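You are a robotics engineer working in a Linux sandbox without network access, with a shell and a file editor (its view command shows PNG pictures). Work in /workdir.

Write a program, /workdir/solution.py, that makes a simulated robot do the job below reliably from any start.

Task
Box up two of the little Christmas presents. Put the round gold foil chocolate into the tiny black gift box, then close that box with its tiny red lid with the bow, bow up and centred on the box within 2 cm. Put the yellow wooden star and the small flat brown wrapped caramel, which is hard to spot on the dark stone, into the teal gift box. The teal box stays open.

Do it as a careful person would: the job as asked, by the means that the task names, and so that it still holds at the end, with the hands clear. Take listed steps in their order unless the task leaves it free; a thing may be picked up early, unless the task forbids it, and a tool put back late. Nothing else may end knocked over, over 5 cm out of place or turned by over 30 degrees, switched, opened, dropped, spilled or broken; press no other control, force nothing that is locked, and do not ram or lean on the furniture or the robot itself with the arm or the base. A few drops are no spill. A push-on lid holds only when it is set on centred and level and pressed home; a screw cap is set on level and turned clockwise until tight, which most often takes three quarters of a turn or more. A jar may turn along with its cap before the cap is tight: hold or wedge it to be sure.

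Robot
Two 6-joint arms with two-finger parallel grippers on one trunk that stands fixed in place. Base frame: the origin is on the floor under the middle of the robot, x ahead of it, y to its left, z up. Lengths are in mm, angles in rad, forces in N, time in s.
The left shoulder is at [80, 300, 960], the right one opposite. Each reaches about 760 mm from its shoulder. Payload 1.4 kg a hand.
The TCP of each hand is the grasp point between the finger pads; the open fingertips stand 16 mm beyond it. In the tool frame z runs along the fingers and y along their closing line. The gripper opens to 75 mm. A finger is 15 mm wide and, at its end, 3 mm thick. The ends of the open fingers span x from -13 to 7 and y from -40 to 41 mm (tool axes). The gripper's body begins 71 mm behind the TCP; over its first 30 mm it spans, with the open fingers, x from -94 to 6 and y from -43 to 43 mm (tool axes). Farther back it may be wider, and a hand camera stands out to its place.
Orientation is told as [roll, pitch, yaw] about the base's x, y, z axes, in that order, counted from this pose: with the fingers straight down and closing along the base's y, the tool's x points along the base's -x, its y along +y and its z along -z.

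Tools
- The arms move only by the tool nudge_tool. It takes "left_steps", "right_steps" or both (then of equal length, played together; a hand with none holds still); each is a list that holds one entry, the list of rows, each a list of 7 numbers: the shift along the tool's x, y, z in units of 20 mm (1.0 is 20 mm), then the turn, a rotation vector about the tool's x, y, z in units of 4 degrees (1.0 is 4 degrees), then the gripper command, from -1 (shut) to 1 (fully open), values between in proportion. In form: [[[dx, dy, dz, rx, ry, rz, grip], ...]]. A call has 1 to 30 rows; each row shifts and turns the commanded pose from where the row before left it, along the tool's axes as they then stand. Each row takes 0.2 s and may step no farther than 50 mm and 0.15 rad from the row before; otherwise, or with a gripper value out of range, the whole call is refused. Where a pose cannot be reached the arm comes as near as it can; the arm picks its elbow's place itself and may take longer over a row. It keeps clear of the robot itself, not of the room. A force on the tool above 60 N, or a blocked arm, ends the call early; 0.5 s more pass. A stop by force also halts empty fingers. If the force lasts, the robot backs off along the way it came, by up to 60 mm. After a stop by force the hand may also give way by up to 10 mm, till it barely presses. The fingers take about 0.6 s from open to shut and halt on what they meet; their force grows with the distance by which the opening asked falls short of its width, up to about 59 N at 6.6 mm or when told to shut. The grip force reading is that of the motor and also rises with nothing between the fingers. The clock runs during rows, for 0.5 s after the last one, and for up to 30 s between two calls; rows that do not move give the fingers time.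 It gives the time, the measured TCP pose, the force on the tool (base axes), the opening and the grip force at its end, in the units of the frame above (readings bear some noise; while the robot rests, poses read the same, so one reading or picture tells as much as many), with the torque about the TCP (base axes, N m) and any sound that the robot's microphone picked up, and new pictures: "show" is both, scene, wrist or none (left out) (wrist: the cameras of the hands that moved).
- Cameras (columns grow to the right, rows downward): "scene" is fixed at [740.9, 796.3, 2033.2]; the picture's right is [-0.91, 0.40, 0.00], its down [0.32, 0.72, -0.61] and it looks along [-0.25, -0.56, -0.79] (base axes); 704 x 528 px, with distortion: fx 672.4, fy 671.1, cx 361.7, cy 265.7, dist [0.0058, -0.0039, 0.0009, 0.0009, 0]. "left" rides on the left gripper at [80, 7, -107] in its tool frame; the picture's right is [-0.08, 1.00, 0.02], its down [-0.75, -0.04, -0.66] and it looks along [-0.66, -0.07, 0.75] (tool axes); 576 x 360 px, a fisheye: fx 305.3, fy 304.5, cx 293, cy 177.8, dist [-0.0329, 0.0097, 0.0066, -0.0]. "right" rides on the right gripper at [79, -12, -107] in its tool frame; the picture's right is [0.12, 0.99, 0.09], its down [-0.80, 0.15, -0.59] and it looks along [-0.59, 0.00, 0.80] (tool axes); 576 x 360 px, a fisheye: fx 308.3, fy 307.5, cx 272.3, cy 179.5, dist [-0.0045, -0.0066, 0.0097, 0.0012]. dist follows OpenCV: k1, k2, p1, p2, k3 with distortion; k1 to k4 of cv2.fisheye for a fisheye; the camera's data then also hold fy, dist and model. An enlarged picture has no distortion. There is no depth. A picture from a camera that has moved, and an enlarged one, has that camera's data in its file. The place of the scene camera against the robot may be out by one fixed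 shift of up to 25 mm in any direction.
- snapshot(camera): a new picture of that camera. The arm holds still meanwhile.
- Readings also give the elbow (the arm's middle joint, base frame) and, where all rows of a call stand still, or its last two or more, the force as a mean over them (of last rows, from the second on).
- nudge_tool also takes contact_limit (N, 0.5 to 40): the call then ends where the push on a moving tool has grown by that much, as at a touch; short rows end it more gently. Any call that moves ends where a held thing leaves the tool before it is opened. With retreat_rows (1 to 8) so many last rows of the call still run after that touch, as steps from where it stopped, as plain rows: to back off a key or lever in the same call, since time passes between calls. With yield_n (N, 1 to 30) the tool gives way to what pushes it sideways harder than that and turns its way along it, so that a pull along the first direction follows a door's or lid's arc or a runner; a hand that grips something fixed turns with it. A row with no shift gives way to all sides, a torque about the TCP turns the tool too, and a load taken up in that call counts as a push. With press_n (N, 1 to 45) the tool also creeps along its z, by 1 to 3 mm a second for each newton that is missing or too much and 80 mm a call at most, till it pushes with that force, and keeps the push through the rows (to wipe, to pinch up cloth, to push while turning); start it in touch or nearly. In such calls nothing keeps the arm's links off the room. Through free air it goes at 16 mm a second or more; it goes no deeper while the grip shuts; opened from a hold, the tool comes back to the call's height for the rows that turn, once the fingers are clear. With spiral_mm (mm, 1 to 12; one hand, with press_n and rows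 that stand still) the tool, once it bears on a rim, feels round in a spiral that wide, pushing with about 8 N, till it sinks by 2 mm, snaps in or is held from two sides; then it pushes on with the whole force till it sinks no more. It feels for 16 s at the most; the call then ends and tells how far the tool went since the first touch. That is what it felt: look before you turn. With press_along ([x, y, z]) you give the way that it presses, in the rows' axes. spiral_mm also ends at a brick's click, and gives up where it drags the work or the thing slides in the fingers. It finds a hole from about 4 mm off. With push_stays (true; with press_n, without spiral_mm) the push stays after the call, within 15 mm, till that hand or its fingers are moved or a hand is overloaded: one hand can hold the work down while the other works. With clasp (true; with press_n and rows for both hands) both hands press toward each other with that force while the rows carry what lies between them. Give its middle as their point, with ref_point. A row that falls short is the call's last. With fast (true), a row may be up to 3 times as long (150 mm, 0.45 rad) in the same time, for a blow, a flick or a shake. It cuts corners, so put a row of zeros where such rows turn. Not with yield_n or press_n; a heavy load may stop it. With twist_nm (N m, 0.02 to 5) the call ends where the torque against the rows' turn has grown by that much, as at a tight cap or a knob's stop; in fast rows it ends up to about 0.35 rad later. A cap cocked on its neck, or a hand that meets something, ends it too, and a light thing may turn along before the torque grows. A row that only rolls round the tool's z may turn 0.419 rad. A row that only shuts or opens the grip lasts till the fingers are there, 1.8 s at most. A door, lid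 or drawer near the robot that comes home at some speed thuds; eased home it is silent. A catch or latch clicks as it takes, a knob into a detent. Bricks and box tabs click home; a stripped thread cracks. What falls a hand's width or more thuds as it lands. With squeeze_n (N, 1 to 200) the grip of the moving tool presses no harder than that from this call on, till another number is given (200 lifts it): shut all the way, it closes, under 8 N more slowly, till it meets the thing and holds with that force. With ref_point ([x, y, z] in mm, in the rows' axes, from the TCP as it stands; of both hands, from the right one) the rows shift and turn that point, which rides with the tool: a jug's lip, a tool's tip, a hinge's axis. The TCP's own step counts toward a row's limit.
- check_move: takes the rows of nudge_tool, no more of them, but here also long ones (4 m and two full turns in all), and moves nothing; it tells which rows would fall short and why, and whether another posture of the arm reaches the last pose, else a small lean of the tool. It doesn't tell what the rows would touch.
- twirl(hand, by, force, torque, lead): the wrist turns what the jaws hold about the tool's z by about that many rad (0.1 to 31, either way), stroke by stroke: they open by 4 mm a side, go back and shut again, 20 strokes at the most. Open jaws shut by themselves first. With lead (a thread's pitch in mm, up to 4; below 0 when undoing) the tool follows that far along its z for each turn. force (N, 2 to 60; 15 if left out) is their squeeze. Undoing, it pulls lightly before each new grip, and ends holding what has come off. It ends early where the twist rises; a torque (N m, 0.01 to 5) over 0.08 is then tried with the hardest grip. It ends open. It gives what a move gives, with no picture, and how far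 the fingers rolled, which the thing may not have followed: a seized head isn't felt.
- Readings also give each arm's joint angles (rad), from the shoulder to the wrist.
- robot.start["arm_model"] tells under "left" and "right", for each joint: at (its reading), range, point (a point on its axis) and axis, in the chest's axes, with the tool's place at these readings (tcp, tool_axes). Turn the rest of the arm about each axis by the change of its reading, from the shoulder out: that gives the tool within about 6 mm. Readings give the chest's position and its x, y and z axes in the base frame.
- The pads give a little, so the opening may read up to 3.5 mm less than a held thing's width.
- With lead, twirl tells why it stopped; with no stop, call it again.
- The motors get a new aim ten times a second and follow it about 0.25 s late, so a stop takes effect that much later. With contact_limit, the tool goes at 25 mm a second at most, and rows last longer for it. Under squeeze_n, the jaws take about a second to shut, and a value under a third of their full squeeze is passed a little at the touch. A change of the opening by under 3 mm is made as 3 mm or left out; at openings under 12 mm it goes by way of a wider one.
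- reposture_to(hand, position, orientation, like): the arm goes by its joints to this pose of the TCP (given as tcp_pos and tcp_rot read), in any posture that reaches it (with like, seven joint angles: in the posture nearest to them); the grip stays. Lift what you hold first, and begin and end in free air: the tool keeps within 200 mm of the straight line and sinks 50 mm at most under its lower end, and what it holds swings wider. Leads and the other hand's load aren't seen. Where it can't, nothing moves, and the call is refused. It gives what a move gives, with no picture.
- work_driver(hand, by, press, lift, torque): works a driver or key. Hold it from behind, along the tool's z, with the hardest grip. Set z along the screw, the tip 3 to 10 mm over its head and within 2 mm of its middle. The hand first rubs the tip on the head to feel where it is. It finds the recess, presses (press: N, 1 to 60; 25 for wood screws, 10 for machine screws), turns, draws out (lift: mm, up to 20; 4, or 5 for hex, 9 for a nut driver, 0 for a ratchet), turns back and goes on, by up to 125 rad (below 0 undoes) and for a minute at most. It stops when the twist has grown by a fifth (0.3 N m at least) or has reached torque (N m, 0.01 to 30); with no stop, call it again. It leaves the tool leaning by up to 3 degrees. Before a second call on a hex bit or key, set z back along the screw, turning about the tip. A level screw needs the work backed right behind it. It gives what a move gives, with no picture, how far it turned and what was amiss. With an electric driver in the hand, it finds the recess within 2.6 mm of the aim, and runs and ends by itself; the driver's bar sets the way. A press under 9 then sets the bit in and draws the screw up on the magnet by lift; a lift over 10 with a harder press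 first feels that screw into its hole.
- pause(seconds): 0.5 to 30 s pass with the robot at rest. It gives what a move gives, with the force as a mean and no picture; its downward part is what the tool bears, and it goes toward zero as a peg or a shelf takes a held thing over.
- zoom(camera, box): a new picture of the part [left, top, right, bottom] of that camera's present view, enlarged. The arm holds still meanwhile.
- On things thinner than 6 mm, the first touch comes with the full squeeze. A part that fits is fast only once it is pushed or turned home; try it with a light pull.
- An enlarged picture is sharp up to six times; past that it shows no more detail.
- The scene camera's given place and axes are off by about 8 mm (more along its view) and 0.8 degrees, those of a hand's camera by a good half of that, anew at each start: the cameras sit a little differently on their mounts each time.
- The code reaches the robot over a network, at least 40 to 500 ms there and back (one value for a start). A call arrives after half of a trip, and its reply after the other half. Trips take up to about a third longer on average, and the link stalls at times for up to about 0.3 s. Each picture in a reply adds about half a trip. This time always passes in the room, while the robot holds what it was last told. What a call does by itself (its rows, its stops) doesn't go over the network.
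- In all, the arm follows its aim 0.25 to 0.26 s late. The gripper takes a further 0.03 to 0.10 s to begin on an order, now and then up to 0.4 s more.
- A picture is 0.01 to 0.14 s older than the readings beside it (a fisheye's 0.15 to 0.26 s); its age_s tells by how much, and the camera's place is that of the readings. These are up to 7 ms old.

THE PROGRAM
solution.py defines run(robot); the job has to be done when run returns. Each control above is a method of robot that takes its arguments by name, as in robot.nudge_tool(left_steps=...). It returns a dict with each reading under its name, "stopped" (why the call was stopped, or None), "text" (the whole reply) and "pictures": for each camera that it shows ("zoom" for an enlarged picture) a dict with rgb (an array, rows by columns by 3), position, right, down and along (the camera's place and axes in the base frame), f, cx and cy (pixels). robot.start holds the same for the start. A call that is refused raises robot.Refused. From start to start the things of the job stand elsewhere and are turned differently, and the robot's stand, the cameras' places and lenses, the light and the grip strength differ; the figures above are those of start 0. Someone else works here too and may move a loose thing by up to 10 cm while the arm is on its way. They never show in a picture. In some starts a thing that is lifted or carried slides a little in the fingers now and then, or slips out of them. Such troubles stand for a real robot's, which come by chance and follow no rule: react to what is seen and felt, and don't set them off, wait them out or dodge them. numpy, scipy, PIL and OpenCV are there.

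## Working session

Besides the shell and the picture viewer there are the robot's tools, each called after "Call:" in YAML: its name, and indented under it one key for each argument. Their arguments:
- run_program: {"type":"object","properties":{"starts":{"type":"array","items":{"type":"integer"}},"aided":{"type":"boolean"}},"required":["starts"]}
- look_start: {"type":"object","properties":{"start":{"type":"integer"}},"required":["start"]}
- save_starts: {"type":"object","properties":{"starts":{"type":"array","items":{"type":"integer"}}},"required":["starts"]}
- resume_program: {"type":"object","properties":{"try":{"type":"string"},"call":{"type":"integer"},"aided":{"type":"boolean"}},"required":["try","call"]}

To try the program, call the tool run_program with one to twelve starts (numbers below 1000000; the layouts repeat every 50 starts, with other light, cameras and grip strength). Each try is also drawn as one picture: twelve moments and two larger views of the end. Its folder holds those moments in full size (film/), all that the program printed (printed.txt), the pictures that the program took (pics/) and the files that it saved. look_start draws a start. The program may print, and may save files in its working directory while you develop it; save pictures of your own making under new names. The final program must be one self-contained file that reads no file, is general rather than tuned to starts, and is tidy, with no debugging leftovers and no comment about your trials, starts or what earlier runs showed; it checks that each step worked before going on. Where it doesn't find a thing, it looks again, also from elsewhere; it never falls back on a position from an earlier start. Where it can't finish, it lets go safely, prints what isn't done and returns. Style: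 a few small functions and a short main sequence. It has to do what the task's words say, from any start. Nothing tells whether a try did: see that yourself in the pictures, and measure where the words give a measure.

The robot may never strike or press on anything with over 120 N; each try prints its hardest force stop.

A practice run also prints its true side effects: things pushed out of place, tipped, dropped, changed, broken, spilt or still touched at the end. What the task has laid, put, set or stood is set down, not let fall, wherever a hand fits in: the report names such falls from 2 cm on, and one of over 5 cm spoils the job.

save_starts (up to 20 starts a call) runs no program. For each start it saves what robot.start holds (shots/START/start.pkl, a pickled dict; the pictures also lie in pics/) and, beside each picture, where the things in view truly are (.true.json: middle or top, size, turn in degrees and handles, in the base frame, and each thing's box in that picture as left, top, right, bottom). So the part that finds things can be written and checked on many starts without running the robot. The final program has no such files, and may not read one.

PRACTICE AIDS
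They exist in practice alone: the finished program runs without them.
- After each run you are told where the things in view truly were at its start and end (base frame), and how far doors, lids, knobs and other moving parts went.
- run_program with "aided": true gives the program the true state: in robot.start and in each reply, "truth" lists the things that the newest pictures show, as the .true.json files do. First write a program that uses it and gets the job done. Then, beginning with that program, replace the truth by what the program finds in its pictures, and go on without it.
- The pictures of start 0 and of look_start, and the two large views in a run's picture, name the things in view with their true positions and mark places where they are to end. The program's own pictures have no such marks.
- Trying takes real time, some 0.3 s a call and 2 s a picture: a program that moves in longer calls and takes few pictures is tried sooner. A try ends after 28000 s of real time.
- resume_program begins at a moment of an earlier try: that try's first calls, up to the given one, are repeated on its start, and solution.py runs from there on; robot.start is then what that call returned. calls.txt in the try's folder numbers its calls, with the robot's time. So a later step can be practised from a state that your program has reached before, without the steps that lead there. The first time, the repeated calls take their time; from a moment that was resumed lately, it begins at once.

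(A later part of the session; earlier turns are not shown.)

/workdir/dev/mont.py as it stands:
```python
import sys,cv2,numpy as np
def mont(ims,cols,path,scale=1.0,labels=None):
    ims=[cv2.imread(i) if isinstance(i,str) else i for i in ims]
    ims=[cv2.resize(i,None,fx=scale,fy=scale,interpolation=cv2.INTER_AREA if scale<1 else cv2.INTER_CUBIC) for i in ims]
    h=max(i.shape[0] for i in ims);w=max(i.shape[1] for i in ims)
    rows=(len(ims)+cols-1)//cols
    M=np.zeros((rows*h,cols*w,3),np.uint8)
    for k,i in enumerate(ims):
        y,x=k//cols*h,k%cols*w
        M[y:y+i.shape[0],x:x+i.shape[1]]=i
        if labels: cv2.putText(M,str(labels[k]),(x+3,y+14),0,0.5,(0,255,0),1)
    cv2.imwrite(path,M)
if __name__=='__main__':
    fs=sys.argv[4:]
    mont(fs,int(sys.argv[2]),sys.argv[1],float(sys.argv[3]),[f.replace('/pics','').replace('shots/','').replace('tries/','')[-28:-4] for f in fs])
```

```bash
cd /workdir && cat dev/parts/p7*
```

```text
# ---------------------------------------------------------------- the job

class Bench:
    """The robot at its counter, with the places of the things as last seen."""

    def __init__(self, robot):
        self.robot, self.counter = robot, None
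        self.hands = [Hand(robot, "left"), Hand(robot, "right")]
        self.places, self.colours, self.decoys = {}, {}, {}
        self.packed = set()
        self.clutter = np.zeros(MAP_SIZE[::-1].astype(int), np.float32)

    def terrain(self, thing=None, box=None):
        return Terrain(self.clutter, {shape: place for shape, place in self.places.items() if shape is not thing}, box)

    # ---- moving

    def travel(self, hand, goal):
        """Go to some joint angles low over the counter, rising over whatever is in the way."""
        heights = self.terrain(hand.load).travel
        points = np.vstack([hand_points(FULL_GAP), hand_points(30), *([carry(hand.hold, hand.load.skin)] if hand.load else [])])
        path = np.linspace(hand.joints, goal, 2 + int(norm((goal - hand.joints) * (5, 5, 4, 3, 2, 1.5)) / 0.25))
        lifts = depth(heights, hand.place_at(path), points) + (18 if hand.load else 30)
        lifts = ndimage.maximum_filter1d(np.r_[max(lifts[0], 0), lifts[1:-1], max(lifts[-1], 0)], 3)
        lifts = np.max(lifts - 20 * abs(np.subtract.outer(*[np.arange(len(path))] * 2)), 1)
        hand.follow([*hand.lifted(path, lifts), goal], stride=30 if hand.load else 40)

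    def hover(self, hand, tool, height):
        self.travel(hand, hand.lifted(hand.joints_for(tool), height))

    def rise(self, hand, height=45):
        hand.follow([hand.lifted(hand.aim, height)], stride=8)

    def park(self, hand):
        if norm(hand.joints - hand.posture(*PARKED)) > 0.2:
            self.travel(hand, hand.posture(*PARKED))

    def touch_down(self, hand, tool):
        """Ease down on a tool pose, but not far into what stops the hand before."""
        allowed = hand.place[2, 3] - tool[2, 3] + 16
        for _ in range(8):
            height = hand.place[2, 3] - tool[2, 3]
            drop = min(height, 0.5 * height + 2, allowed)
            if drop < 1:
                break
            hand.steer(hand.above(tool, height - drop))
            allowed -= drop

    def approach(self, hand, goal, gate, tolerance, target=None):
        """Line up by camera `gate` mm over the tool pose that goal() gives, then come down on it."""
        for above in (18, 10, 6, 3, 1, 0, 0, 0):
            hand.steer(hand.above(goal(), gate + above))
            view = self.look(hand, target)
            miss = apart(hand.place, hand.above(goal(), gate + above))
            if above <= 10 and miss < tolerance:
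                break
        if target:
            self.confirm(hand, view, target)
        if miss > 3 * tolerance:
            raise Setback(f"the {hand.name} hand does not line up")
        self.touch_down(hand, goal())

    # ---- looking

    def look(self, hand, target=None):
        """Take a picture with a hand's camera. It tells the places of the hand, its load and a target."""
        glance = hand.glance().without(finger_parts(hand.gap))
        if hand.load:
            self.inspect(hand, glance)
            glance = glance.without(hand.load.parts, hand.hold, 21)
        stone = glance.seen_from(hand.place).without(placed(self.places, hand.load), margin=21)
        fix = self.counter.register(stone)
        if fix:
            hand.learn(hand.joints, fix[0].place @ inv(glance.place))
            self.counter.extend(fix[0])
        view = glance.seen_from(hand.place)
        if target and not target.glossy:
            overhead = self.counter.view.without(placed(self.places, target, *self.packed), margin=3)
            self.places[target] = fit([overhead, view], target, self.places[target])[0]
        return view

    def inspect(self, hand, glance):
        """See that the load is still between the fingers, and follow it if it has slid down."""
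        thing = hand.load
        shape = thing.squashed(hand.hold[1, :3], hand.gap) if thing is LID else thing
        hold, score = fit([glance], shape, hand.hold, [np.r_[hand.place[2, :3] * (1, 0, 1), 0, 0, 0]])
        if not thing.glossy and score > max(0.5, showing([glance], shape, hand.hold) + 0.2):
            hand.hold = hold
        if hand.gap < 8 or thing is LID and area_of(self.colours[LID], glance, BOW, hand.hold) < 60:
            hand.load = None
            raise Setback(f"the {thing.name} has left the fingers")

    def confirm(self, hand, view, shape):
        """See that nobody has moved a thing since the last survey."""
        place, blocking = self.places[shape], finger_parts(hand.gap) + HOUSING
        if hand.load:
            blocking += placed({hand.load: hand.hold})
        before, now = (showing([overhead.without(blocking, hand.place, 15)], shape, place)
                       for overhead in (self.counter.view, self.counter.close_up(place)))
        if before > 0.2:
            there = now > 0.6 * before
        else:
            there = shape.glossy or search(view, shape, place[:2, 3] + grid(*[np.arange(-18, 19, 3)] * 2), 1)[0][1] > 0.3
        if not there:
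            self.lose(shape)
            raise Setback(f"the {shape.name} is not where it was")

    def lose(self, shape):
        """Forget a thing's place, and until the next survey keep clear of where it may be."""
        middle = np.int32(self.places.pop(shape)[:2, 3] - MAP_CORNER)
        nearby = cv2.circle(np.zeros_like(self.clutter), middle, int(100 + shape.radius), shape.size[2], -1)
        self.clutter = np.maximum(self.clutter, nearby)

    def calibrate(self):
        """Bring the scene camera, the hand cameras and the arms into one frame."""
        for hand in self.hands:
            x, y, _ = hand.place[:3, 3]
            hand.follow([hand.joints_for(pose((min(x, 300), y, 100), hand.place[:3, :3])), hand.posture(*PARKED)])
            hand.find_fingers()
        self.counter, shots = Counter(self.robot), []
        for hand in self.hands:
            for outlook in OUTLOOKS:
                hand.follow([hand.posture(*outlook)], stride=40)
                shots.append((hand, hand.joints, hand.glance().without(finger_parts(hand.gap))))
            hand.follow([hand.posture(*PARKED)], stride=40)
        for _ in range(2):
            self.counter.level([fix for _, _, _, fix in self.locate(shots)])
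        located = [entry[:3] for entry in self.locate(shots)]
        factor = oversize(located)
        self.counter.adopt(replace(self.counter.view, place=shrunk(self.counter.view.place, factor)))
        for hand, joints, place in 2 * located:
            hand.learn(joints, shrunk(place, factor))

    def locate(self, shots):
        """For each of the hands' pictures that matches the grain: hand, joint angles, place and match."""
        located = []
        for hand, joints, glance in shots:
            fix = self.counter.register(glance.seen_from(hand.place_at(joints)), lost=True)
            if fix:
                located.append((hand, joints, fix[0].place @ inv(glance.place), fix))
                hand.learn(*located[-1][1:3])
        if not all(hand.fixes for hand in self.hands):
            raise Setback("a hand's camera does not recognise the counter")
        return located

    def take_stock(self):
        """Find every thing in a new picture of the scene camera: on the counter or in its box."""
        self.counter.photograph()
        last, self.places = self.places, {}
        for shape in (TEAL_BOX, STAR, LID, BLACK_BOX, CHOCOLATE, CARAMEL):
            place = self.counter.find(shape, self.places | self.decoys, last.get(shape))
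            if self.is_inside(shape, place, last.get(shape)):
                self.packed.add(shape)
                box = self.places[BOX_OF[shape]]
                near = shape in last and apart(last[shape], box) < 20
                place = last[shape] if near else box
            else:
                self.packed.discard(shape)
            if place is not None:
                self.places[shape] = place
            if shape is BLACK_BOX:
                self.judge_lid()

    def is_inside(self, thing, place, last):
        """Whether a thing that has been handled is in its box; `place` is the best match on the counter."""
        box = BOX_OF.get(thing)
        if thing is LID or thing not in self.colours or box not in self.places:
            return False
        if thing in self.packed and (place is None or box is BLACK_BOX and LID in self.packed):
            return True
        stayed = thing not in self.packed and place is not None and last is not None and apart(place, last) < 20
        mouth = block(*box.size[:2] - 5, box.size[2], box.size[2])
        return not stayed and area_of(self.colours[thing], self.counter.view, mouth, self.places[box]) > 0.05 * np.prod(thing.size[:2])

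    def judge_lid(self):
        """Note whether the lid lies on the black box, and whether it is centred and in line with it."""
        if LID in self.places and BLACK_BOX in self.places:
            lid, box = self.counter.view.at_height(self.places[LID], BLACK_BOX.size[2]), self.places[BLACK_BOX]
            if apart(lid, box) < 2 * LID_OFF:
                self.places[LID] = lid
            if apart(lid, box) < LID_OFF and abs(np.sin(heading(lid) - heading(box))) < LID_ASKEW:
                self.packed.add(LID)

    def survey(self):
        for hand in self.hands:
            self.park(hand)
        self.take_stock()
        self.clutter = self.counter.clutter(self.places)

    def look_around(self, shape):
        """Seek a thing with the hands' cameras, wherever the scene camera does not see bare stone."""
        spots = grid(range(340, 830, 3), range(-640, 640, 3), [0])
        spots = spots[(on_map(self.counter.bare, spots) == 0) & (on_map(self.terrain().tight, spots) == 0)]
        for hand in self.hands:
            for outlook in OUTLOOKS:
                self.travel(hand, hand.posture(*outlook))
                view = self.look(hand).without(placed(self.places | self.decoys))
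                for place, score in search(view, shape, spots[view.sees(spots), :2], 3):
                    if score > shape.sure + 0.1:
                        self.places[shape] = place
                        return
            self.park(hand)
        raise Setback(f"the {shape.name} is nowhere to be seen")

    # ---- handling

    def pick(self, hand, thing, grasp, width):
        hand.opening = min(width + GRASP_ROOM, FULL_GAP)
        self.hover(hand, self.places[thing] @ grasp, 60)
        self.confirm(hand, self.look(hand), thing)
        self.approach(hand, lambda: self.places[thing] @ grasp, thing.size[2], 2.0, thing)
        self.look(hand)
        place = self.places[thing]
        if (hand.place - place @ grasp)[2, 3] > 9:
            raise Setback(f"the fingers do not get down beside the {thing.name}")
        hand.grip(max(width - thing.pinch, 0), squeeze_n=thing.squeeze)
        if abs(hand.gap - width) > 9:
            self.decoys[replace(thing)] = place
            raise Setback(f"the fingers do not feel the {thing.name}")
        self.colours.setdefault(thing, np.nanmedian(colours(self.counter.view, thing.corners * (0.5, 0.5, 1), place), (0, 1)))
        hand.load, hand.hold = thing, inv(hand.place) @ place
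        hand.hold[1, 3] = inv(grasp)[1, 3]
        self.rise(hand)
        self.look(hand)

    def release(self, hand, room, height):
        """Open the fingers, note where the load lies, and rise clear of it."""
        thing, place = hand.load, hand.place @ hand.hold
        self.places[thing], hand.load = upright(*place[:2, 3], heading(place), place[2, 3] * (thing is LID)), None
        hand.grip(hand.gap + room)
        self.rise(hand, height)

    def stage(self, hand, place):
        """Set the load down on the counter."""
        self.hover(hand, place @ inv(hand.hold), 40)
        self.look(hand)
        self.approach(hand, lambda: place @ inv(hand.hold), 5, 6.0)
        self.release(hand, max(GRASP_ROOM, hand.load.slack), 45)

    def best_seat(self, hand, box):
        """Where to let go of the load, in the frame of its box."""
        terrain = self.terrain(hand.load, box)
        seating = seats_for(hand, terrain, hand.load, box, self.places[box])
        costs, tools = seat_costs(hand, terrain, hand.load, seating, inv(hand.hold)[None], np.array([hand.gap]))
        if not np.isfinite(costs).any():
            raise Setback(f"the {box.name} is out of reach")
        return inv(self.places[box]) @ tools[costs.argmin(), 0] @ hand.hold

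    def seat(self, hand, box):
        """Set the load down in or on its box."""
        thing, seat = hand.load, self.best_seat(hand, box)

        def goal():
            return self.places[box] @ seat @ inv(hand.hold)

        def gate():
            return max(box.size[2] + 5 - carry(seat, thing.skin)[:, 2].min(), 4)
        self.hover(hand, goal(), gate() + 35)
        self.confirm(hand, self.look(hand), box)
        seat = self.best_seat(hand, box)
        self.approach(hand, goal, gate(), 1.5 if box is BLACK_BOX else 2.5, box)
        self.packed.add(thing)
        self.release(hand, thing.slack, gate() + 35)
        if thing is LID and fit([self.look(hand)], LID, self.places[LID])[1] < 0.3:
            self.lose(LID)

    def move(self, thing):
        """Bring a thing to its box, or to a place from where a hand can take it there."""
        box = BOX_OF[thing]
        for shape in (thing, box):
            if shape not in self.places:
                self.look_around(shape)
        hand, grasp, width, stage = plan_move(self.hands, self.counter, self.terrain, thing, box, self.places)
        self.park(next(other for other in self.hands if other is not hand))
        self.pick(hand, thing, grasp, width)
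        if stage is None:
            self.seat(hand, box)
        else:
            self.stage(hand, stage)

    def set_aside(self, hand):
        """Put the load back where it came from, or on another place that is still free."""
        thing, origin = hand.load, self.places[hand.load]
        self.counter.photograph()
        box = self.counter.find(BOX_OF[thing], {}, None)
        if box is not None:
            self.places[BOX_OF[thing]] = box
        terrain = self.terrain(thing)
        places = np.concatenate([[origin], staging_places(self.counter, terrain, thing)])
        costs = reach_costs(hand, terrain, places, inv(hand.hold)[None], np.array([hand.gap]))[:, 0]
        costs[0] = np.inf if depth(terrain.tight, origin, thing.skin) > 1 else -1
        self.stage(hand, places[costs.argmin()])

    def recover(self):
        """Let go safely after a setback."""
        for hand in self.hands:
            for _ in range(2):
                if hand.load:
                    self.attempt(self.set_aside, hand)
            hand.load = None
            self.attempt(hand.grip, hand.gap + GRASP_ROOM)

    def attempt(self, step, *arguments):
        """Run a step and tell whether it went through."""
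        try:
            step(*arguments)
        except (Setback, self.robot.Refused) as setback:
            print("Setback:", setback)
            return False
        return True

    def pack(self, thing):
        """Move a thing until it is seen to be where it belongs."""
        for _ in range(MOVES):
            if thing in self.packed:
                return
            if not self.attempt(self.move, thing):
                self.recover()
            self.attempt(self.survey)


def run(robot):
    bench = Bench(robot)
    if bench.attempt(bench.calibrate) and bench.attempt(bench.survey):
        bench.pack(CHOCOLATE)
        if CHOCOLATE in bench.packed:
            bench.pack(LID)
        bench.pack(STAR)
        bench.pack(CARAMEL)
    for thing, box in BOX_OF.items():
        if thing not in bench.packed:
            print(f"Not done: the {thing.name} is not {'on' if thing is LID else 'in'} the {box.name}.")
```

```bash
cd /workdir && cat dev/rep.py dev/trace.py dev/scene.py dev/lib.py dev/ed.py; python dev/rep.py 022
```

```text
import sys,re; sys.path.insert(0,'dev')
from cmp import *
# compact account of runs: moves, setbacks, weak readings
for pat in sys.argv[1:]:
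  for d in sorted(glob.glob('runs/'+pat+('*' if '_' not in pat else ''))):
    o=d[9:]+':'; T=open(d+'/printed.txt').read()
    for l in T.splitlines():
        if m:=re.search(r'oversize.*-> (\S+)',l): o+=' x'+m[1]
        if l.startswith('located'): o+=' L%d'%l.count('(')
        if m:=re.match(r'#(\d+) pick . (\w)\w+ (\w\w\w)\w* .* t(\d+)',l): o+=' |#%s %s-%s%s'%m.groups()
        if m:=re.match(r'#\d+ (stage|seat|recover|look_around|set_aside)',l): o+=' '+m[1]
        if m:=re.match(r'SETBACK #\d+ (.*)',l): o+=' !!'+m[1][:50]
        if m:=re.search(r'grip (0.0|39.0|53.0) -> gap (\S+)',l): o+=' g'+m[2]
        if 'reg NONE' in l: o+='?'
        if 'SLID' in l or 'CRASH' in l or 'Not done' in l: o+=' '+l.strip()
        if (m:=re.search(r'confirm .*\((\S+) (\S+)\) wrist',l)) and float(m[2])<0.75*float(m[1]): o+=' c(%s %s)'%m.groups()
        if l.startswith('#') and 'take_stock' in l: A=[]; 
        if m:=re.search(r'area .* (\d+)$',l): A.append(m[1])
        if l.startswith('  stock') and A: o+=' a'+','.join(A)
    print(o)


# ======== dev tracing
import pickle, time as _time, traceback
np.set_printoptions(suppress=True, precision=1, linewidth=170)
CLOSE = False
LOG = {'looks': [], 'scenes': []}
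_state = {'tag': '', 'truth': {}, 'n': 0, 'reply': None}
def _short(a):
    if isinstance(a, (Shape, Hand)): return a.name
    if isinstance(a, np.ndarray) and a.shape == (4, 4): return '[%.1f %.1f %.1f y%.0f t%.0f]' % (*a[:3, 3], np.degrees(heading(a)), np.degrees(np.arccos(min(1, abs(a[2, 2])))))
    if isinstance(a, (bool, np.bool_)) or a is None: return str(a)
    if isinstance(a, (float, int, np.floating)): return '%.3g' % a
    if isinstance(a, (tuple, list)): return '(' + ' '.join(_short(x) for x in a[:5]) + ')'
    return '.'
def _wrap(owner, name, before=False):
    f = getattr(owner, name, None) if owner else globals().get(name)
    if f is None: return
    def g(*a, **k):
        if before: _state['tag'] = name; print('#%d' % _state['n'], name, ' '.join(map(_short, a)))
        r = f(*a, **k)
        if not before: print('   ', name, ' '.join(map(_short, a)), '->', _short(r))
        return r
    setattr(owner, name, g) if owner else globals().update({name: g})
for _n in 'pick stage seat release touch_down take_stock recover look_around set_aside'.split(): _wrap(Bench, _n, True)
for _n in 'best_seat'.split(): _wrap(Bench, _n)
_wrap(None, 'plan_move')
_search = search
def search(view, shape, *a, **k):
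    r = _search(view, shape, *a, **k); print('    search', shape.name, _short(r[:2])); return r
_area = area_of
def area_of(c, *a):
    r = _area(c, *a); print('      area', c, r); return r
_cf = Bench.confirm; _show = showing
def showing(*a):
    r = _show(*a); _state['shown'] = _state.get('shown', [])[-3:] + [r]; return r
def _c(b, h, v, s):
    w = _show([v], s, b.places[s]); _state['shown'] = []
    try: _cf(b, h, v, s)
    finally: print('    confirm', s.name, _short(_state['shown']), 'wrist %.2f' % w)
Bench.confirm = _c
_lo = Bench.locate
def _loc(b, s):
    r = _lo(b, s); print('located', [(e[0].name[0], len(e[3][1])) for e in r]); return r
Bench.locate = _loc
_wrap(None, 'oversize')
_in = Bench.inspect
def _i(b, h, g):
    old = h.hold; _in(b, h, g)
    if h.hold is not old: print('    SLID', h.load.name, h.hold[:3, 3] - old[:3, 3])
Bench.inspect = _i
_reg = Counter.register
def _r(s, v, *a, **k):
    r = _reg(s, v, *a, **k); _state['reg'] = (len(r[1]), step_between(v.place, r[0].place)[:3]) if r else None; return r
Counter.register = _r
_glance = Hand.glance
def _g(h):
    v = _glance(h)
    LOG['looks'].append(dict(tag=_state['tag'], n=_state['n'], hand=h.name, jpg=cv2.imencode('.png', v.rgb)[1], lens=v.lens, eye=v.place, gap=h.gap, joints=h.joints, place=h.place,
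                             load=h.load and h.load.name, hold=h.hold.copy(), truth=dict(_state['truth'])))
    return v
Hand.glance = _g
_look = Bench.look
def _l(b, h, *a, **k):
    v = _look(b, h, *a, **k); LOG['looks'][-1].update(place=h.place, places={s.name: p for s, p in b.places.items()})
    if h.load and CLOSE:
        c = b.counter.close_up(h.place); LOG['looks'][-1]['close'] = dict(jpg=cv2.imencode('.png', c.rgb)[1], lens=c.lens, place=c.place)
    print('      look%d' % (len(LOG['looks']) - 1), _short(h.place), 'reg', *(_state['reg'] or ['NONE'])); return v
Bench.look = _l
_grip = Hand.grip
def _gr(h, o, **k):
    _grip(h, o, **k); print('    grip %.1f -> gap %.1f force %.1f' % (o, h.gap, _state['reply'][h.name + '_grip_force']), _short(h.place))
Hand.grip = _gr
_ff = Hand.find_fingers
def _f(h): _ff(h); print('mount', h.name, h.mount[:3, 3])
Hand.find_fingers = _f
_ts = Bench.take_stock
def _t(b, *a, **k):
    try: return _ts(b, *a, **k)
    finally:
        v = b.counter.view; LOG['scenes'].append(dict(jpg=cv2.imencode('.png', v.rgb)[1], lens=v.lens, place=v.place, n=_state['n'], places={s.name: p for s, p in b.places.items()}, colours={s.name: c for s, c in b.colours.items()}))
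        print('  stock', *[s.name + '*' * (s in b.packed) + _short(p) for s, p in b.places.items()])
Bench.take_stock = _t
_si = Setback.__init__
def _s(e, *a): _si(e, *a); print('SETBACK #%d' % _state['n'], *a); _state['backs'] = _state.get('backs', '') + '#%d %s; ' % (_state['n'], a[0][:60])
Setback.__init__ = _s
class _Spy:
    def __init__(s, r): s._r = r
    def __getattr__(s, n):
        f = getattr(s._r, n)
        if n in ('start', 'Refused'): return f
        def g(**k):
            r = f(**k); _state['n'] += 1
            if n == 'nudge_tool': _state['reply'] = r
            _state['truth'] = {t['name']: t for t in r.get('truth', [])}
            return r
        return g
_run = run
def run(robot):
    t0 = _time.time()
    try: _run(_Spy(robot))
    except Exception: traceback.print_exc(); print('CRASH')
    pickle.dump(LOG, open('log.pkl', 'wb')); print(' ' * 2600, _state.get('backs', ''), 'real %.0f s cpu %.0f' % (_time.time() - t0, _time.process_time()))
import sys; sys.path.insert(0,'dev')
from cmp import *
def scene(L,k):
    S=L['scenes'][k]; return View(cv2.imdecode(S['jpg'],1),S['lens'],S['place']),{BY[n]:p for n,p in S['places'].items()}
def counter(v):
    C=Counter.__new__(Counter); C.adopt(v); return C
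if __name__=='__main__':
  ims=[]
  for a in sys.argv[1:]:
    r,k=a.split(':'); v,P=scene(load(r),int(k)); C=counter(v); im=gam(v.from_above(MAP_CORNER,MAP_SIZE,1)); cl=C.clutter(P)
    im[cv2.morphologyEx(C.bare,cv2.MORPH_GRADIENT,disc(1))>0]=(0,255,0)
    for h,c in ((10,(255,0,0)),(50,(0,255,255)),(120,(0,0,255))): im[cv2.morphologyEx(np.uint8(cl>h),cv2.MORPH_GRADIENT,disc(1))>0]=c
    for s,p in P.items(): cv2.circle(im,(p[:2,3]-MAP_CORNER).astype(int),6,(255,0,255),-1)
    ims.append(cv2.resize(np.rot90(im,-1),None,fx=.6,fy=.6,interpolation=cv2.INTER_AREA))
  mont(ims,2,'view/a.png')
import glob,pickle,sys,time,os
for _f in sorted(glob.glob('/workdir/dev/parts/p*.py')): exec(compile(open(_f).read(),_f,'exec'))
from mont import mont
np.set_printoptions(suppress=True,precision=1,linewidth=170)
NAMES={'foil chocolate':CHOCOLATE,'small gift box':BLACK_BOX,'lid with a bow':LID,'wooden star':STAR,'wrapped caramel':CARAMEL,'gift box':TEAL_BOX}
def gam(a): return np.ascontiguousarray((255*(np.nan_to_num(a[...,::-1]).clip(0,255)/255.)**0.6).astype(np.uint8))
def show(view,shape,place,radius=None,px=200):
    radius=radius or norm(shape.size)*0.6
    v=view.around(carry(place,shape.corners).mean(0),radius,2*radius/px); im=gam(v.rgb)
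    c,_=cv2.findContours(v.silhouette(shape.parts,place),cv2.RETR_EXTERNAL,cv2.CHAIN_APPROX_NONE)
    for k in c: im[k[::3,0,1],k[::3,0,0]]=(0,255,0)
    return im
import glob
def ed(part,*pairs):
    f=glob.glob('/workdir/dev/parts/%s*.py'%part)[0] if '/' not in part else part; s=open(f).read()
    for a,b in zip(pairs[::2],pairs[1::2]):
        assert s.count(a)==1,(part,s.count(a),a); s=s.replace(a,b)
    open(f,'w').write(s)
start11: L6 L6 L6 x1.04 |#36 r-cho45 c(0.792 0.504) g22.4 seat a124 |#89 r-lid52 g52.8 seat |#132 l-sta20 g43.8 seat a1549 |#174 l-car24 c(0.198 0.0612) c(0.185 0.0228) g25.9 seat???? a452,817
start2: L6 L6 L6 x1.03 |#38 r-cho20 g21.2 seat a364 |#88 r-lid28 g51.8 seat |#133 l-sta52? g44.4 seat???? a1143 |#177 l-car50 g28.3 seat??? a275,640
start32: L6 L6 L6 x0.995 |#34 r-cho28 g22.1 seat a332 |#88 r-lid20 g38.8 seat |#136 l-sta28 g42.2 seat a743 |#176 r-car41 !!the caramel is not where it was c(0.659 -0.0805) recover a744 |#192 r-car41 !!the caramel is not where it was c(0.667 -0.126) recover a747 |#208 r-car41 !!the caramel is not where it was c(0.665 -0.0808) recover a739 |#224 r-car41 !!the caramel is not where it was c(0.671 -0.102) recover a742 |#240 r-car41 !!the caramel is not where it was c(0.661 -0.142) recover a740 |#256 r-car41 !!the caramel is not where it was c(0.66 -0.0781) recover a739 |#272 r-car41 !!the caramel is not where it was c(0.671 -0.133) recover a740 Not done: the caramel is not in the teal box.
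start37: L6 L6 L6 x1.08 |#35 r-cho35 g22.7 seat a91 |#74 r-lid20 g52.8 seat |#117 l-sta28 g42.6 seat? !!the teal box is not where it was c(0.638 0.0664) recover set_aside stage |#166 l-sta28 g42.9 seat? !!the teal box is not where it was c(0.644 0.0704) recover set_aside stage |#211 l-sta28 g42.9 seat? !!the teal box is not where it was c(0.626 0.0692) recover set_aside stage |#256 l-sta28 g42.9 seat? !!the teal box is not where it was c(0.633 0.0695) recover set_aside stage |#303 l-sta28 g42.6 seat? !!the teal box is not where it was c(0.623 0.06) recover set_aside stage |#348 l-sta28 g42.6 seat? !!the teal box is not where it was c(0.628 0.0648) recover set_aside stage |#394 l-sta29 g42.6 seat? !!the teal box is not where it was c(0.634 0.069) recover set_aside stage |#444 l-car24 g27.8 seat? !!the teal box is not where it was c(0.644 0.0657) recover set_aside stage |#494 l-car24 g27.5 seat? !!the teal box is not where it was c(0.647 0.0686) recover set_aside stage |#543 l-car24 g28.2 seat? !!the teal box is not where it was c(0.642 0.0637) recover set_aside stage |#594 l-car24 g27.8 seat? !!the teal box is not where it was c(0.628 0.0645) recover set_aside stage |#645 l-car24 g27.8 seat? !!the teal box is not where it was c(0.644 0.0656) recover set_aside stage |#695 l-car24 g27.2 seat? !!the teal box is not where it was c(0.649 0.0682) recover set_aside stage |#745 l-car24 g27.8 seat? !!the teal box is not where it was c(0.638 0.0643) recover set_aside stage Not done: the star is not in the teal box. Not done: the caramel is not in the teal box.
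```

```bash
cd /workdir && ls runs/022_start37; wc runs/022_start37/printed.txt; grep -v "^ *look\|^ *steer" runs/022_start37/printed.txt | cut -c1-220 | head -90
```

```text
calls.txt
film
film.png
log.pkl
pics
printed.txt
solution.py
  575  6400 38275 runs/022_start37/printed.txt
mount left [-2.7  3.   2.1]
mount right [-2.9 -4.5  6.6]
located [('l', 111), ('l', 114), ('l', 93), ('r', 125), ('r', 153), ('r', 79)]
located [('l', 110), ('l', 114), ('l', 90), ('r', 128), ('r', 155), ('r', 84)]
located [('l', 110), ('l', 114), ('l', 92), ('r', 128), ('r', 155), ('r', 84)]
    oversize ((left . [401.6 371.0 122.0 y-165 t18]) (left . [425.6 193.7 121.1 y171 t21]) (left . [405.9 18.4 120.6 y121 t30]) (right . [410.9 -436.2 122.4 y167 t18]) (right . [426.7 -260.8 121.4 y-169 t22])) -> 1.08
#28 take_stock .
    search teal box (([567.9 134.5 0.0 y3 t0] 0.668) ([568.1 134.6 0.0 y93 t0] 0.656))
    search star (([366.5 315.4 0.0 y40 t0] 0.739) ([379.0 -448.8 0.0 y31 t0] 0.179))
    search lid (([374.2 -427.0 0.0 y54 t0] 0.62) ([385.3 28.3 0.0 y39 t0] 0.114))
    search black box (([373.5 -75.1 0.0 y135 t0] 0.817) ([373.1 -75.4 0.0 y25 t0] 0.466))
    search chocolate (([519.3 -186.0 0.0 y21 t0] 0.779) ([519.2 -185.9 0.0 y-25 t0] 0.779))
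    search caramel (([357.6 8.4 0.0 y57 t0] 0.649) ([340.0 -421.7 0.0 y93 t0] 0.468))
  stock teal box[567.9 134.5 0.0 y3 t0] star[366.5 315.4 0.0 y40 t0] lid[374.2 -427.0 0.0 y54 t0] black box[373.5 -75.1 0.0 y135 t0] chocolate[519.3 -186.0 0.0 y21 t0] caramel[357.6 8.4 0.0 y57 t0]
    plan_move (left right) . . chocolate black box . -> (right [-6.0 0.0 18.8 y180 t35] 23 None)
#35 pick . right chocolate [-6.0 0.0 18.8 y180 t35] 23
    confirm chocolate (0.779 0.766) wrist 0.81
    confirm chocolate (0.788 0.757) wrist 0.81
#45 touch_down . right [514.0 -189.7 18.8 y-147 t35]
    grip 0.0 -> gap 22.7 force 5.6 [514.0 -190.2 19.2 y-147 t35]
#52 seat . right black box
    best_seat . right black box -> [-0.0 0.0 14.0 y-90 t0]
    confirm black box (0.817 0.707) wrist 0.67
    best_seat . right black box -> [-0.0 0.0 14.0 y-90 t0]
    confirm black box (0.804 0.679) wrist 0.74
#60 touch_down . right [368.2 -80.5 33.2 y-134 t35]
#63 release . right 5 53
    grip 27.7 -> gap 27.5 force 0.0 [368.4 -81.0 32.0 y-134 t35]
#67 take_stock .
    search teal box (([568.1 134.7 0.0 y3 t0] 0.66) ([568.1 134.8 0.0 y3 t0] 0.659))
    search star (([366.6 315.5 0.0 y40 t0] 0.739) ([379.8 -448.8 0.0 y23 t0] 0.157))
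    search lid (([374.0 -427.2 0.0 y55 t0] 0.634) ([385.5 28.5 0.0 y39 t0] 0.116))
    search black box (([373.4 -75.4 0.0 y136 t0] 0.815) ([630.1 -124.1 0.0 y171 t0] 0.331))
      area [ 0.3 -0.7] 91
    search caramel (([359.1 7.7 0.0 y56 t0] 0.672) ([340.3 -436.7 0.0 y91 t0] 0.408))
  stock teal box[568.1 134.7 0.0 y3 t0] star[366.5 315.5 0.0 y40 t0] lid[374.0 -427.2 0.0 y55 t0] black box[373.5 -75.4 0.0 y136 t0] chocolate*[372.9 -76.8 0.0 y45 t0] caramel[359.1 7.7 0.0 y56 t0]
    plan_move (left right) . . lid black box . -> (right [0.0 4.0 19.3 y90 t20] 58 None)
#74 pick . right lid [0.0 4.0 19.3 y90 t20] 58
    confirm lid (0.634 0.631) wrist 0.66
    confirm lid (0.601 0.583) wrist 0.66
#84 touch_down . right [370.6 -425.0 19.3 y146 t20]
    grip 53.0 -> gap 52.8 force 0.7 [371.7 -424.3 19.5 y146 t20]
      area [1.4 0.1] 855
#92 seat . right black box
    best_seat . right black box -> [0.0 0.0 27.0 y0 t0]
      area [1.4 0.1] 963
    confirm black box (0.815 0.699) wrist 0.50
    best_seat . right black box -> [0.0 0.0 27.0 y0 t0]
      area [1.4 0.1] 962
      area [1.4 0.1] 961
      area [1.4 0.1] 965
    confirm black box (0.812 0.637) wrist 0.57
#102 touch_down . right [370.3 -79.3 46.5 y-133 t20]
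#105 release . right 20 39
    grip 72.8 -> gap 72.6 force 0.0 [370.6 -79.5 46.6 y-133 t20]
#110 take_stock .
    search teal box (([567.9 134.8 0.0 y3 t0] 0.668) ([348.1 -95.2 0.0 y43 t0] 0.139))
    search star (([366.6 315.5 0.0 y39 t0] 0.739) ([366.5 315.5 0.0 y40 t0] 0.738))
    search lid (([347.2 -106.3 0.0 y136 t0] 0.57) ([347.6 -107.1 0.0 y76 t0] 0.307))
    search caramel (([357.2 8.1 0.0 y57 t0] 0.638) ([633.1 -97.2 0.0 y4 t0] 0.374))
  stock teal box[567.9 134.8 0.0 y3 t0] star[366.4 315.5 0.0 y40 t0] lid*[372.7 -76.1 27.0 y136 t0] black box[375.2 -73.5 0.0 y137 t0] chocolate*[372.9 -76.8 0.0 y45 t0] caramel[360.3 9.6 0.0 y57 t0]
    plan_move (left right) . . star teal box . -> (left [-4.3 -13.2 19.2 y72 t28] 44 None)
#117 pick . left star [-4.3 -13.2 19.2 y72 t28] 44
    confirm star (0.735 0.734) wrist 0.79
    confirm star (0.697 0.731) wrist 0.78
#125 touch_down . left [371.7 302.5 19.2 y112 t28]
    grip 0.0 -> gap 42.6 force 19.3 [370.5 301.1 18.6 y112 t29]
#133 seat . left teal box
    best_seat . left teal box -> [1.8 -0.7 18.2 y75 t14]
SETBACK #136 the teal box is not where it was
    confirm teal box (0.638 0.0664) wrist 0.18
Setback: the teal box is not where it was
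#136 recover .
#136 set_aside . left
    search teal box (([567.4 134.4 0.0 y93 t0] 0.549) ([336.3 -213.4 0.0 y1 t0] 0.12))
#143 stage . left [366.6 315.4 0.0 y40 t0]
#149 touch_down . left [372.1 301.7 18.7 y112 t29]
#154 release . left 15 45
    grip 57.6 -> gap 57.3 force 0.1 [376.6 303.3 20.3 y111 t29]
    grip 72.3 -> gap 72.3 force 0.0 [370.3 301.7 55.0 y108 t31]
    grip 87.6 -> gap 72.6 force 0.0 [171.2 -471.2 99.3 y123 t0]
#159 take_stock .
    search teal box (([567.8 134.7 0.0 y3 t0] 0.672) ([348.4 -95.5 0.0 y44 t0] 0.125))
    search star (([368.5 316.5 0.0 y38 t0] 0.749) ([368.6 316.5 0.0 y39 t0] 0.747))
    search lid (([347.8 -105.7 0.0 y138 t0] 0.553) ([344.7 -98.9 0.0 y101 t0] 0.403))
    search caramel (([357.4 8.2 0.0 y57 t0] 0.649) ([632.2 -96.3 0.0 y8 t0] 0.353))
  stock teal box[567.8 134.7 0.0 y3 t0] star[368.5 316.5 0.0 y38 t0] lid*[373.2 -75.6 27.0 y137 t0] black box[375.5 -73.0 0.0 y137 t0] chocolate*[372.9 -76.8 0.0 y45 t0] caramel[358.9 8.3 0.0 y58 t0]
    plan_move (left right) . . star teal box . -> (left [-4.3 -13.2 19.2 y72 t28] 44 None)
#166 pick . left star [-4.3 -13.2 19.2 y72 t28] 44
    confirm star (0.746 0.743) wrist 0.79
```

```bash
cd /workdir && python dev/scene.py 022_start37:2 022_start32:3; ls runs/022_start37/pics | sed -n 55,75p; grep -n "true\|truly" -i runs/022_start37/printed.txt | head; cat dev/cmp.py dev/looks.py; sed -n '/#133 seat/,/#136 recover/p' runs/022_start37/printed.txt; sed -n '/#176 pick/,/recover/p' runs/022_start32/printed.txt
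```

```text
045_zoom.json
045_zoom.png
047_zoom.json
047_zoom.png
050_zoom.json
050_zoom.png
052_zoom.json
052_zoom.png
053_zoom.json
053_zoom.png
058_zoom.json
058_zoom.png
062_zoom.json
062_zoom.png
064_zoom.json
064_zoom.png
066_zoom.json
066_zoom.png
068_zoom.json
068_zoom.png
070_zoom.json
import sys; sys.path.insert(0,'dev')
from looks import *
# per look with a load: believed load place vs truth (map frame from a fit of the first survey to the truth)
INV={s.name:n for n,s in NAMES.items()}
def frame(L):
    P=L['scenes'][0]['places']; A=[];B=[]
    for n in ('teal box','black box','chocolate','lid'):
        t=next((l['truth'][INV[n]] for l in L['looks'] if INV[n] in l['truth']),None)
        if t and n in P: A.append(P[n][:2,3]); B.append(t['centre'][:2])
    z=next(l['truth']['small gift box']['centre'][2] for l in L['looks'] if 'small gift box' in l['truth'])-13.5
    M,_=cv2.estimateAffinePartial2D(np.float32(B),np.float32(A),ransacReprojThreshold=5)
    return lambda c:np.r_[M@np.r_[c[:2],1],c[2]-z]
if __name__=='__main__':
  L=load(sys.argv[1]); F=frame(L); n=sys.argv[2]
  for i,l in enumerate(L['looks']):
    if (l['load']==n or any(k['load']==n for k in L['looks'][max(i-2,0):i+2])) and INV[n] in l['truth']:
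        t=l['truth'][INV[n]]; p=l['place']@l['hold'] if l['load'] else l['places'][n]; c=carry(p,[[0,0,BY[n].size[2]/2]])[0]
        b=l['truth'].get('small gift box')
        print(i,l['tag'][:5],'gap %.0f'%l['gap'],c,'err',F(t['centre'])-c,'yaw %.0f %.0f tilt %d'%(np.degrees(heading(p)),t['yaw'],t['tilt']),*(['box',F(b['centre'])[:2]-l['places']['black box'][:2,3],b['yaw']] if b and n in('lid','chocolate') else []))
import sys; sys.path.insert(0,'dev')
from lib import *
# usage: looks.py run half px idx...   (crop of +-half px about the fingertips, upright)
BY={s.name:s for s in NAMES.values()}
def view_of(l,world=True):
    v=View(cv2.imdecode(l['jpg'],1),l['lens'],l['eye']); return v.seen_from(l['place']) if world else v
def draw(im,v,parts,place,col):
    c,_=cv2.findContours(v.silhouette(parts,place),cv2.RETR_EXTERNAL,cv2.CHAIN_APPROX_NONE)
    for k in c: im[k[::3,0,1],k[::3,0,0]]=col
def load(d): return pickle.load(open(glob.glob('runs/%s*'%d if '_' not in d else 'runs/'+d)[0]+'/log.pkl','rb'))
if __name__=='__main__':
    L=load(sys.argv[1]); r=float(sys.argv[2]); px=int(sys.argv[3]); ims=[]
    for i in map(int,sys.argv[4:]):
        l=L['looks'][i]; v=view_of(l).around(carry(l['place'],[[0,0,14]])[0],r,2*r/px); im=gam(v.rgb)
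        draw(im,v,finger_parts(l['gap'],2),l['place'],(255,255,0))
        for n,p in l.get('places',{}).items():
            if n!=l['load'] and norm(p[:3,3]-l['place'][:3,3])<170: draw(im,v,BY[n].parts,p,(0,255,0))
        if l['load']: draw(im,v,BY[l['load']].parts,l['place']@l['hold'],(255,0,255))
        im=im[::-1,::-1].copy(); cv2.putText(im,'%d %s'%(i,l['tag']),(2,14),0,.5,(255,255,255)); ims.append(im)
    mont(ims,min(len(ims),1600//px),'view/a.png')
#133 seat . left teal box
    best_seat . left teal box -> [1.8 -0.7 18.2 y75 t14]
      look33 [562.8 133.5 130.1 y144 t52] reg NONE
SETBACK #136 the teal box is not where it was
    confirm teal box (0.638 0.0664) wrist 0.18
Setback: the teal box is not where it was
#136 recover .
#176 pick . right caramel [-6.7 0.0 18.3 y180 t41] 26
      look40 [488.9 -71.1 78.2 y-168 t47] reg 85 [-0.9 -3.5  0.6]
SETBACK #180 the caramel is not where it was
    confirm caramel (0.659 -0.0805) wrist 0.17
Setback: the caramel is not where it was
#180 recover .
```

View /workdir/view/a.png

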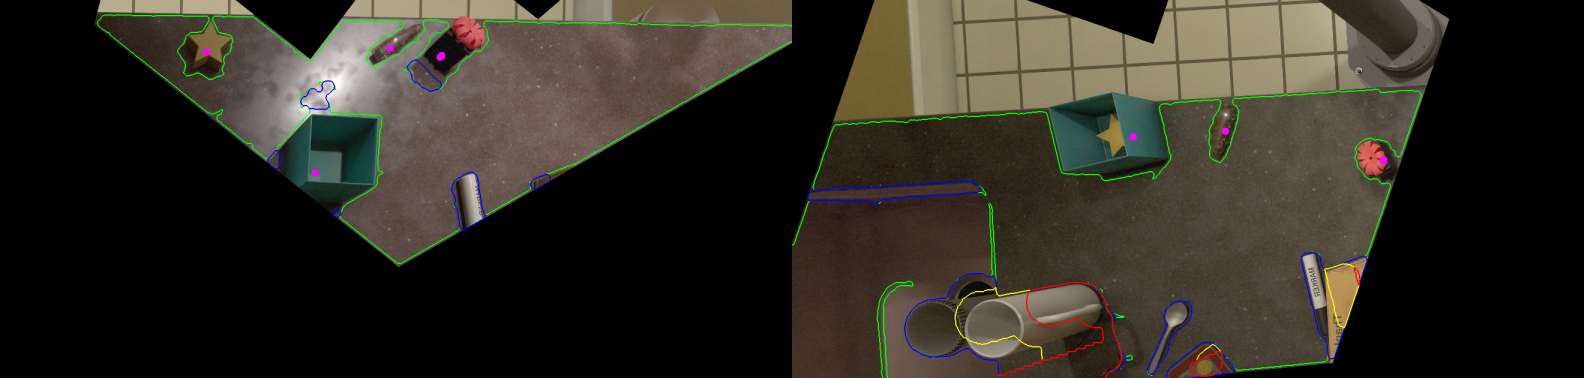

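```bash
cd /workdir && python - <<'E'
import sys; sys.path.insert(0,'dev')
from lib import *
ims=[cv2.resize(cv2.imread(f),(400,300)) for f in ['runs/022_start37/pics/136_zoom.png','runs/022_start37/pics/135_zoom.png','runs/022_start32/pics/180_zoom.png','runs/022_start32/pics/179_zoom.png']]
mont(ims,4,'view/a.png')
E
```

```text
[ WARN:0@0.264] global loadsave.cpp:275 findDecoder imread_('runs/022_start32/pics/180_zoom.png'): can't open/read file: check file path/integrity
Traceback (most recent call last):
  File "<stdin>", line 3, in <module>
cv2.error: OpenCV(4.12.0) /io/opencv/modules/imgproc/src/resize.cpp:4208: error: (-215:Assertion failed) !ssize.empty() in function 'resize'
```

View /workdir/view/a.png

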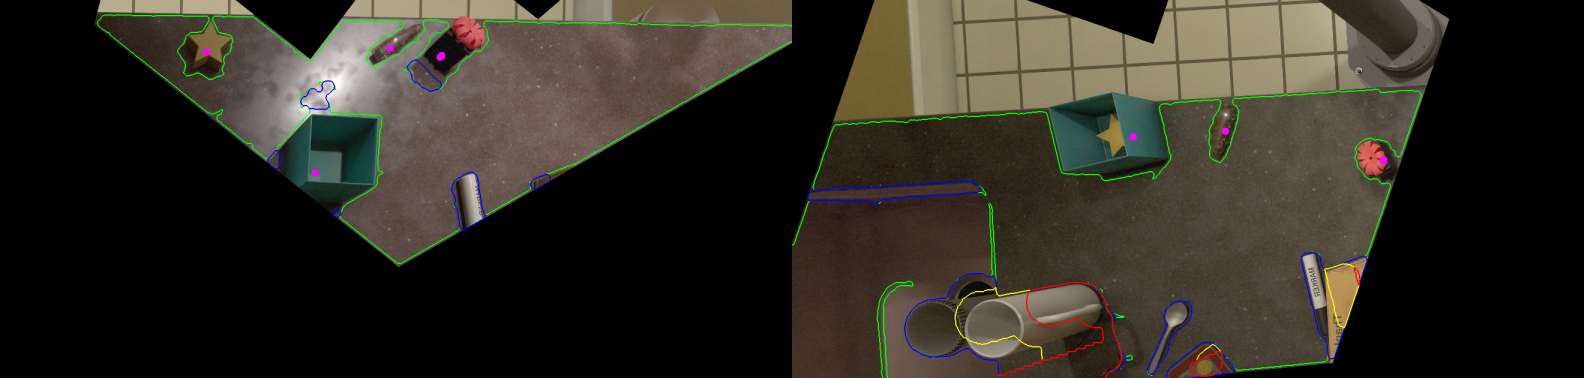

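```bash
cd /workdir && ls runs/022_start32/pics | grep "^1[78]" | grep png; ls runs/022_start37/pics | grep "^13" | grep png; ls runs/022_start32/pics | wc -l;  ls runs/022_start32/pics | tail -4; sed -n 176,184p runs/022_start32/calls.txt | cut -c1-150
```

```text
173_zoom.png
176_zoom.png
178_zoom.png
179_zoom.png
182_zoom.png
184_zoom.png
185_zoom.png
131_zoom.png
132_zoom.png
133_zoom.png
134_zoom.png
135_zoom.png
136_zoom.png
137_zoom.png
330
322_zoom.json
322_zoom.png
323_zoom.json
323_zoom.png
176 233.3 s zoom
177 244.0 s nudge_tool
178 246.5 s nudge_tool
179 246.6 s zoom
180 247.0 s zoom
181 248.6 s nudge_tool
182 250.0 s nudge_tool
183 256.8 s nudge_tool
184 259.2 s nudge_tool
```

```bash
cd /workdir && python - <<'E'
import sys,json; sys.path.insert(0,'dev')
from lib import *
def nth(run,call):
    calls=[l.split() for l in open('runs/%s/calls.txt'%run) if l[0].isdigit()]
    k=sum(1 for c in calls if int(c[0])<=call and c[3]=='zoom')
    return sorted(glob.glob('runs/%s/pics/*zoom.png'%run))[k-1]
fs=[nth('022_start37',136),nth('022_start37',135),nth('022_start32',180),nth('022_start32',179)]; print(fs)
ims=[cv2.resize(cv2.imread(f),(400,300)) for f in fs]
mont(ims,4,'view/a.png')
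E
```

```text
['runs/022_start37/pics/159_zoom.png', 'runs/022_start37/pics/158_zoom.png', 'runs/022_start32/pics/207_zoom.png', 'runs/022_start32/pics/206_zoom.png']
```

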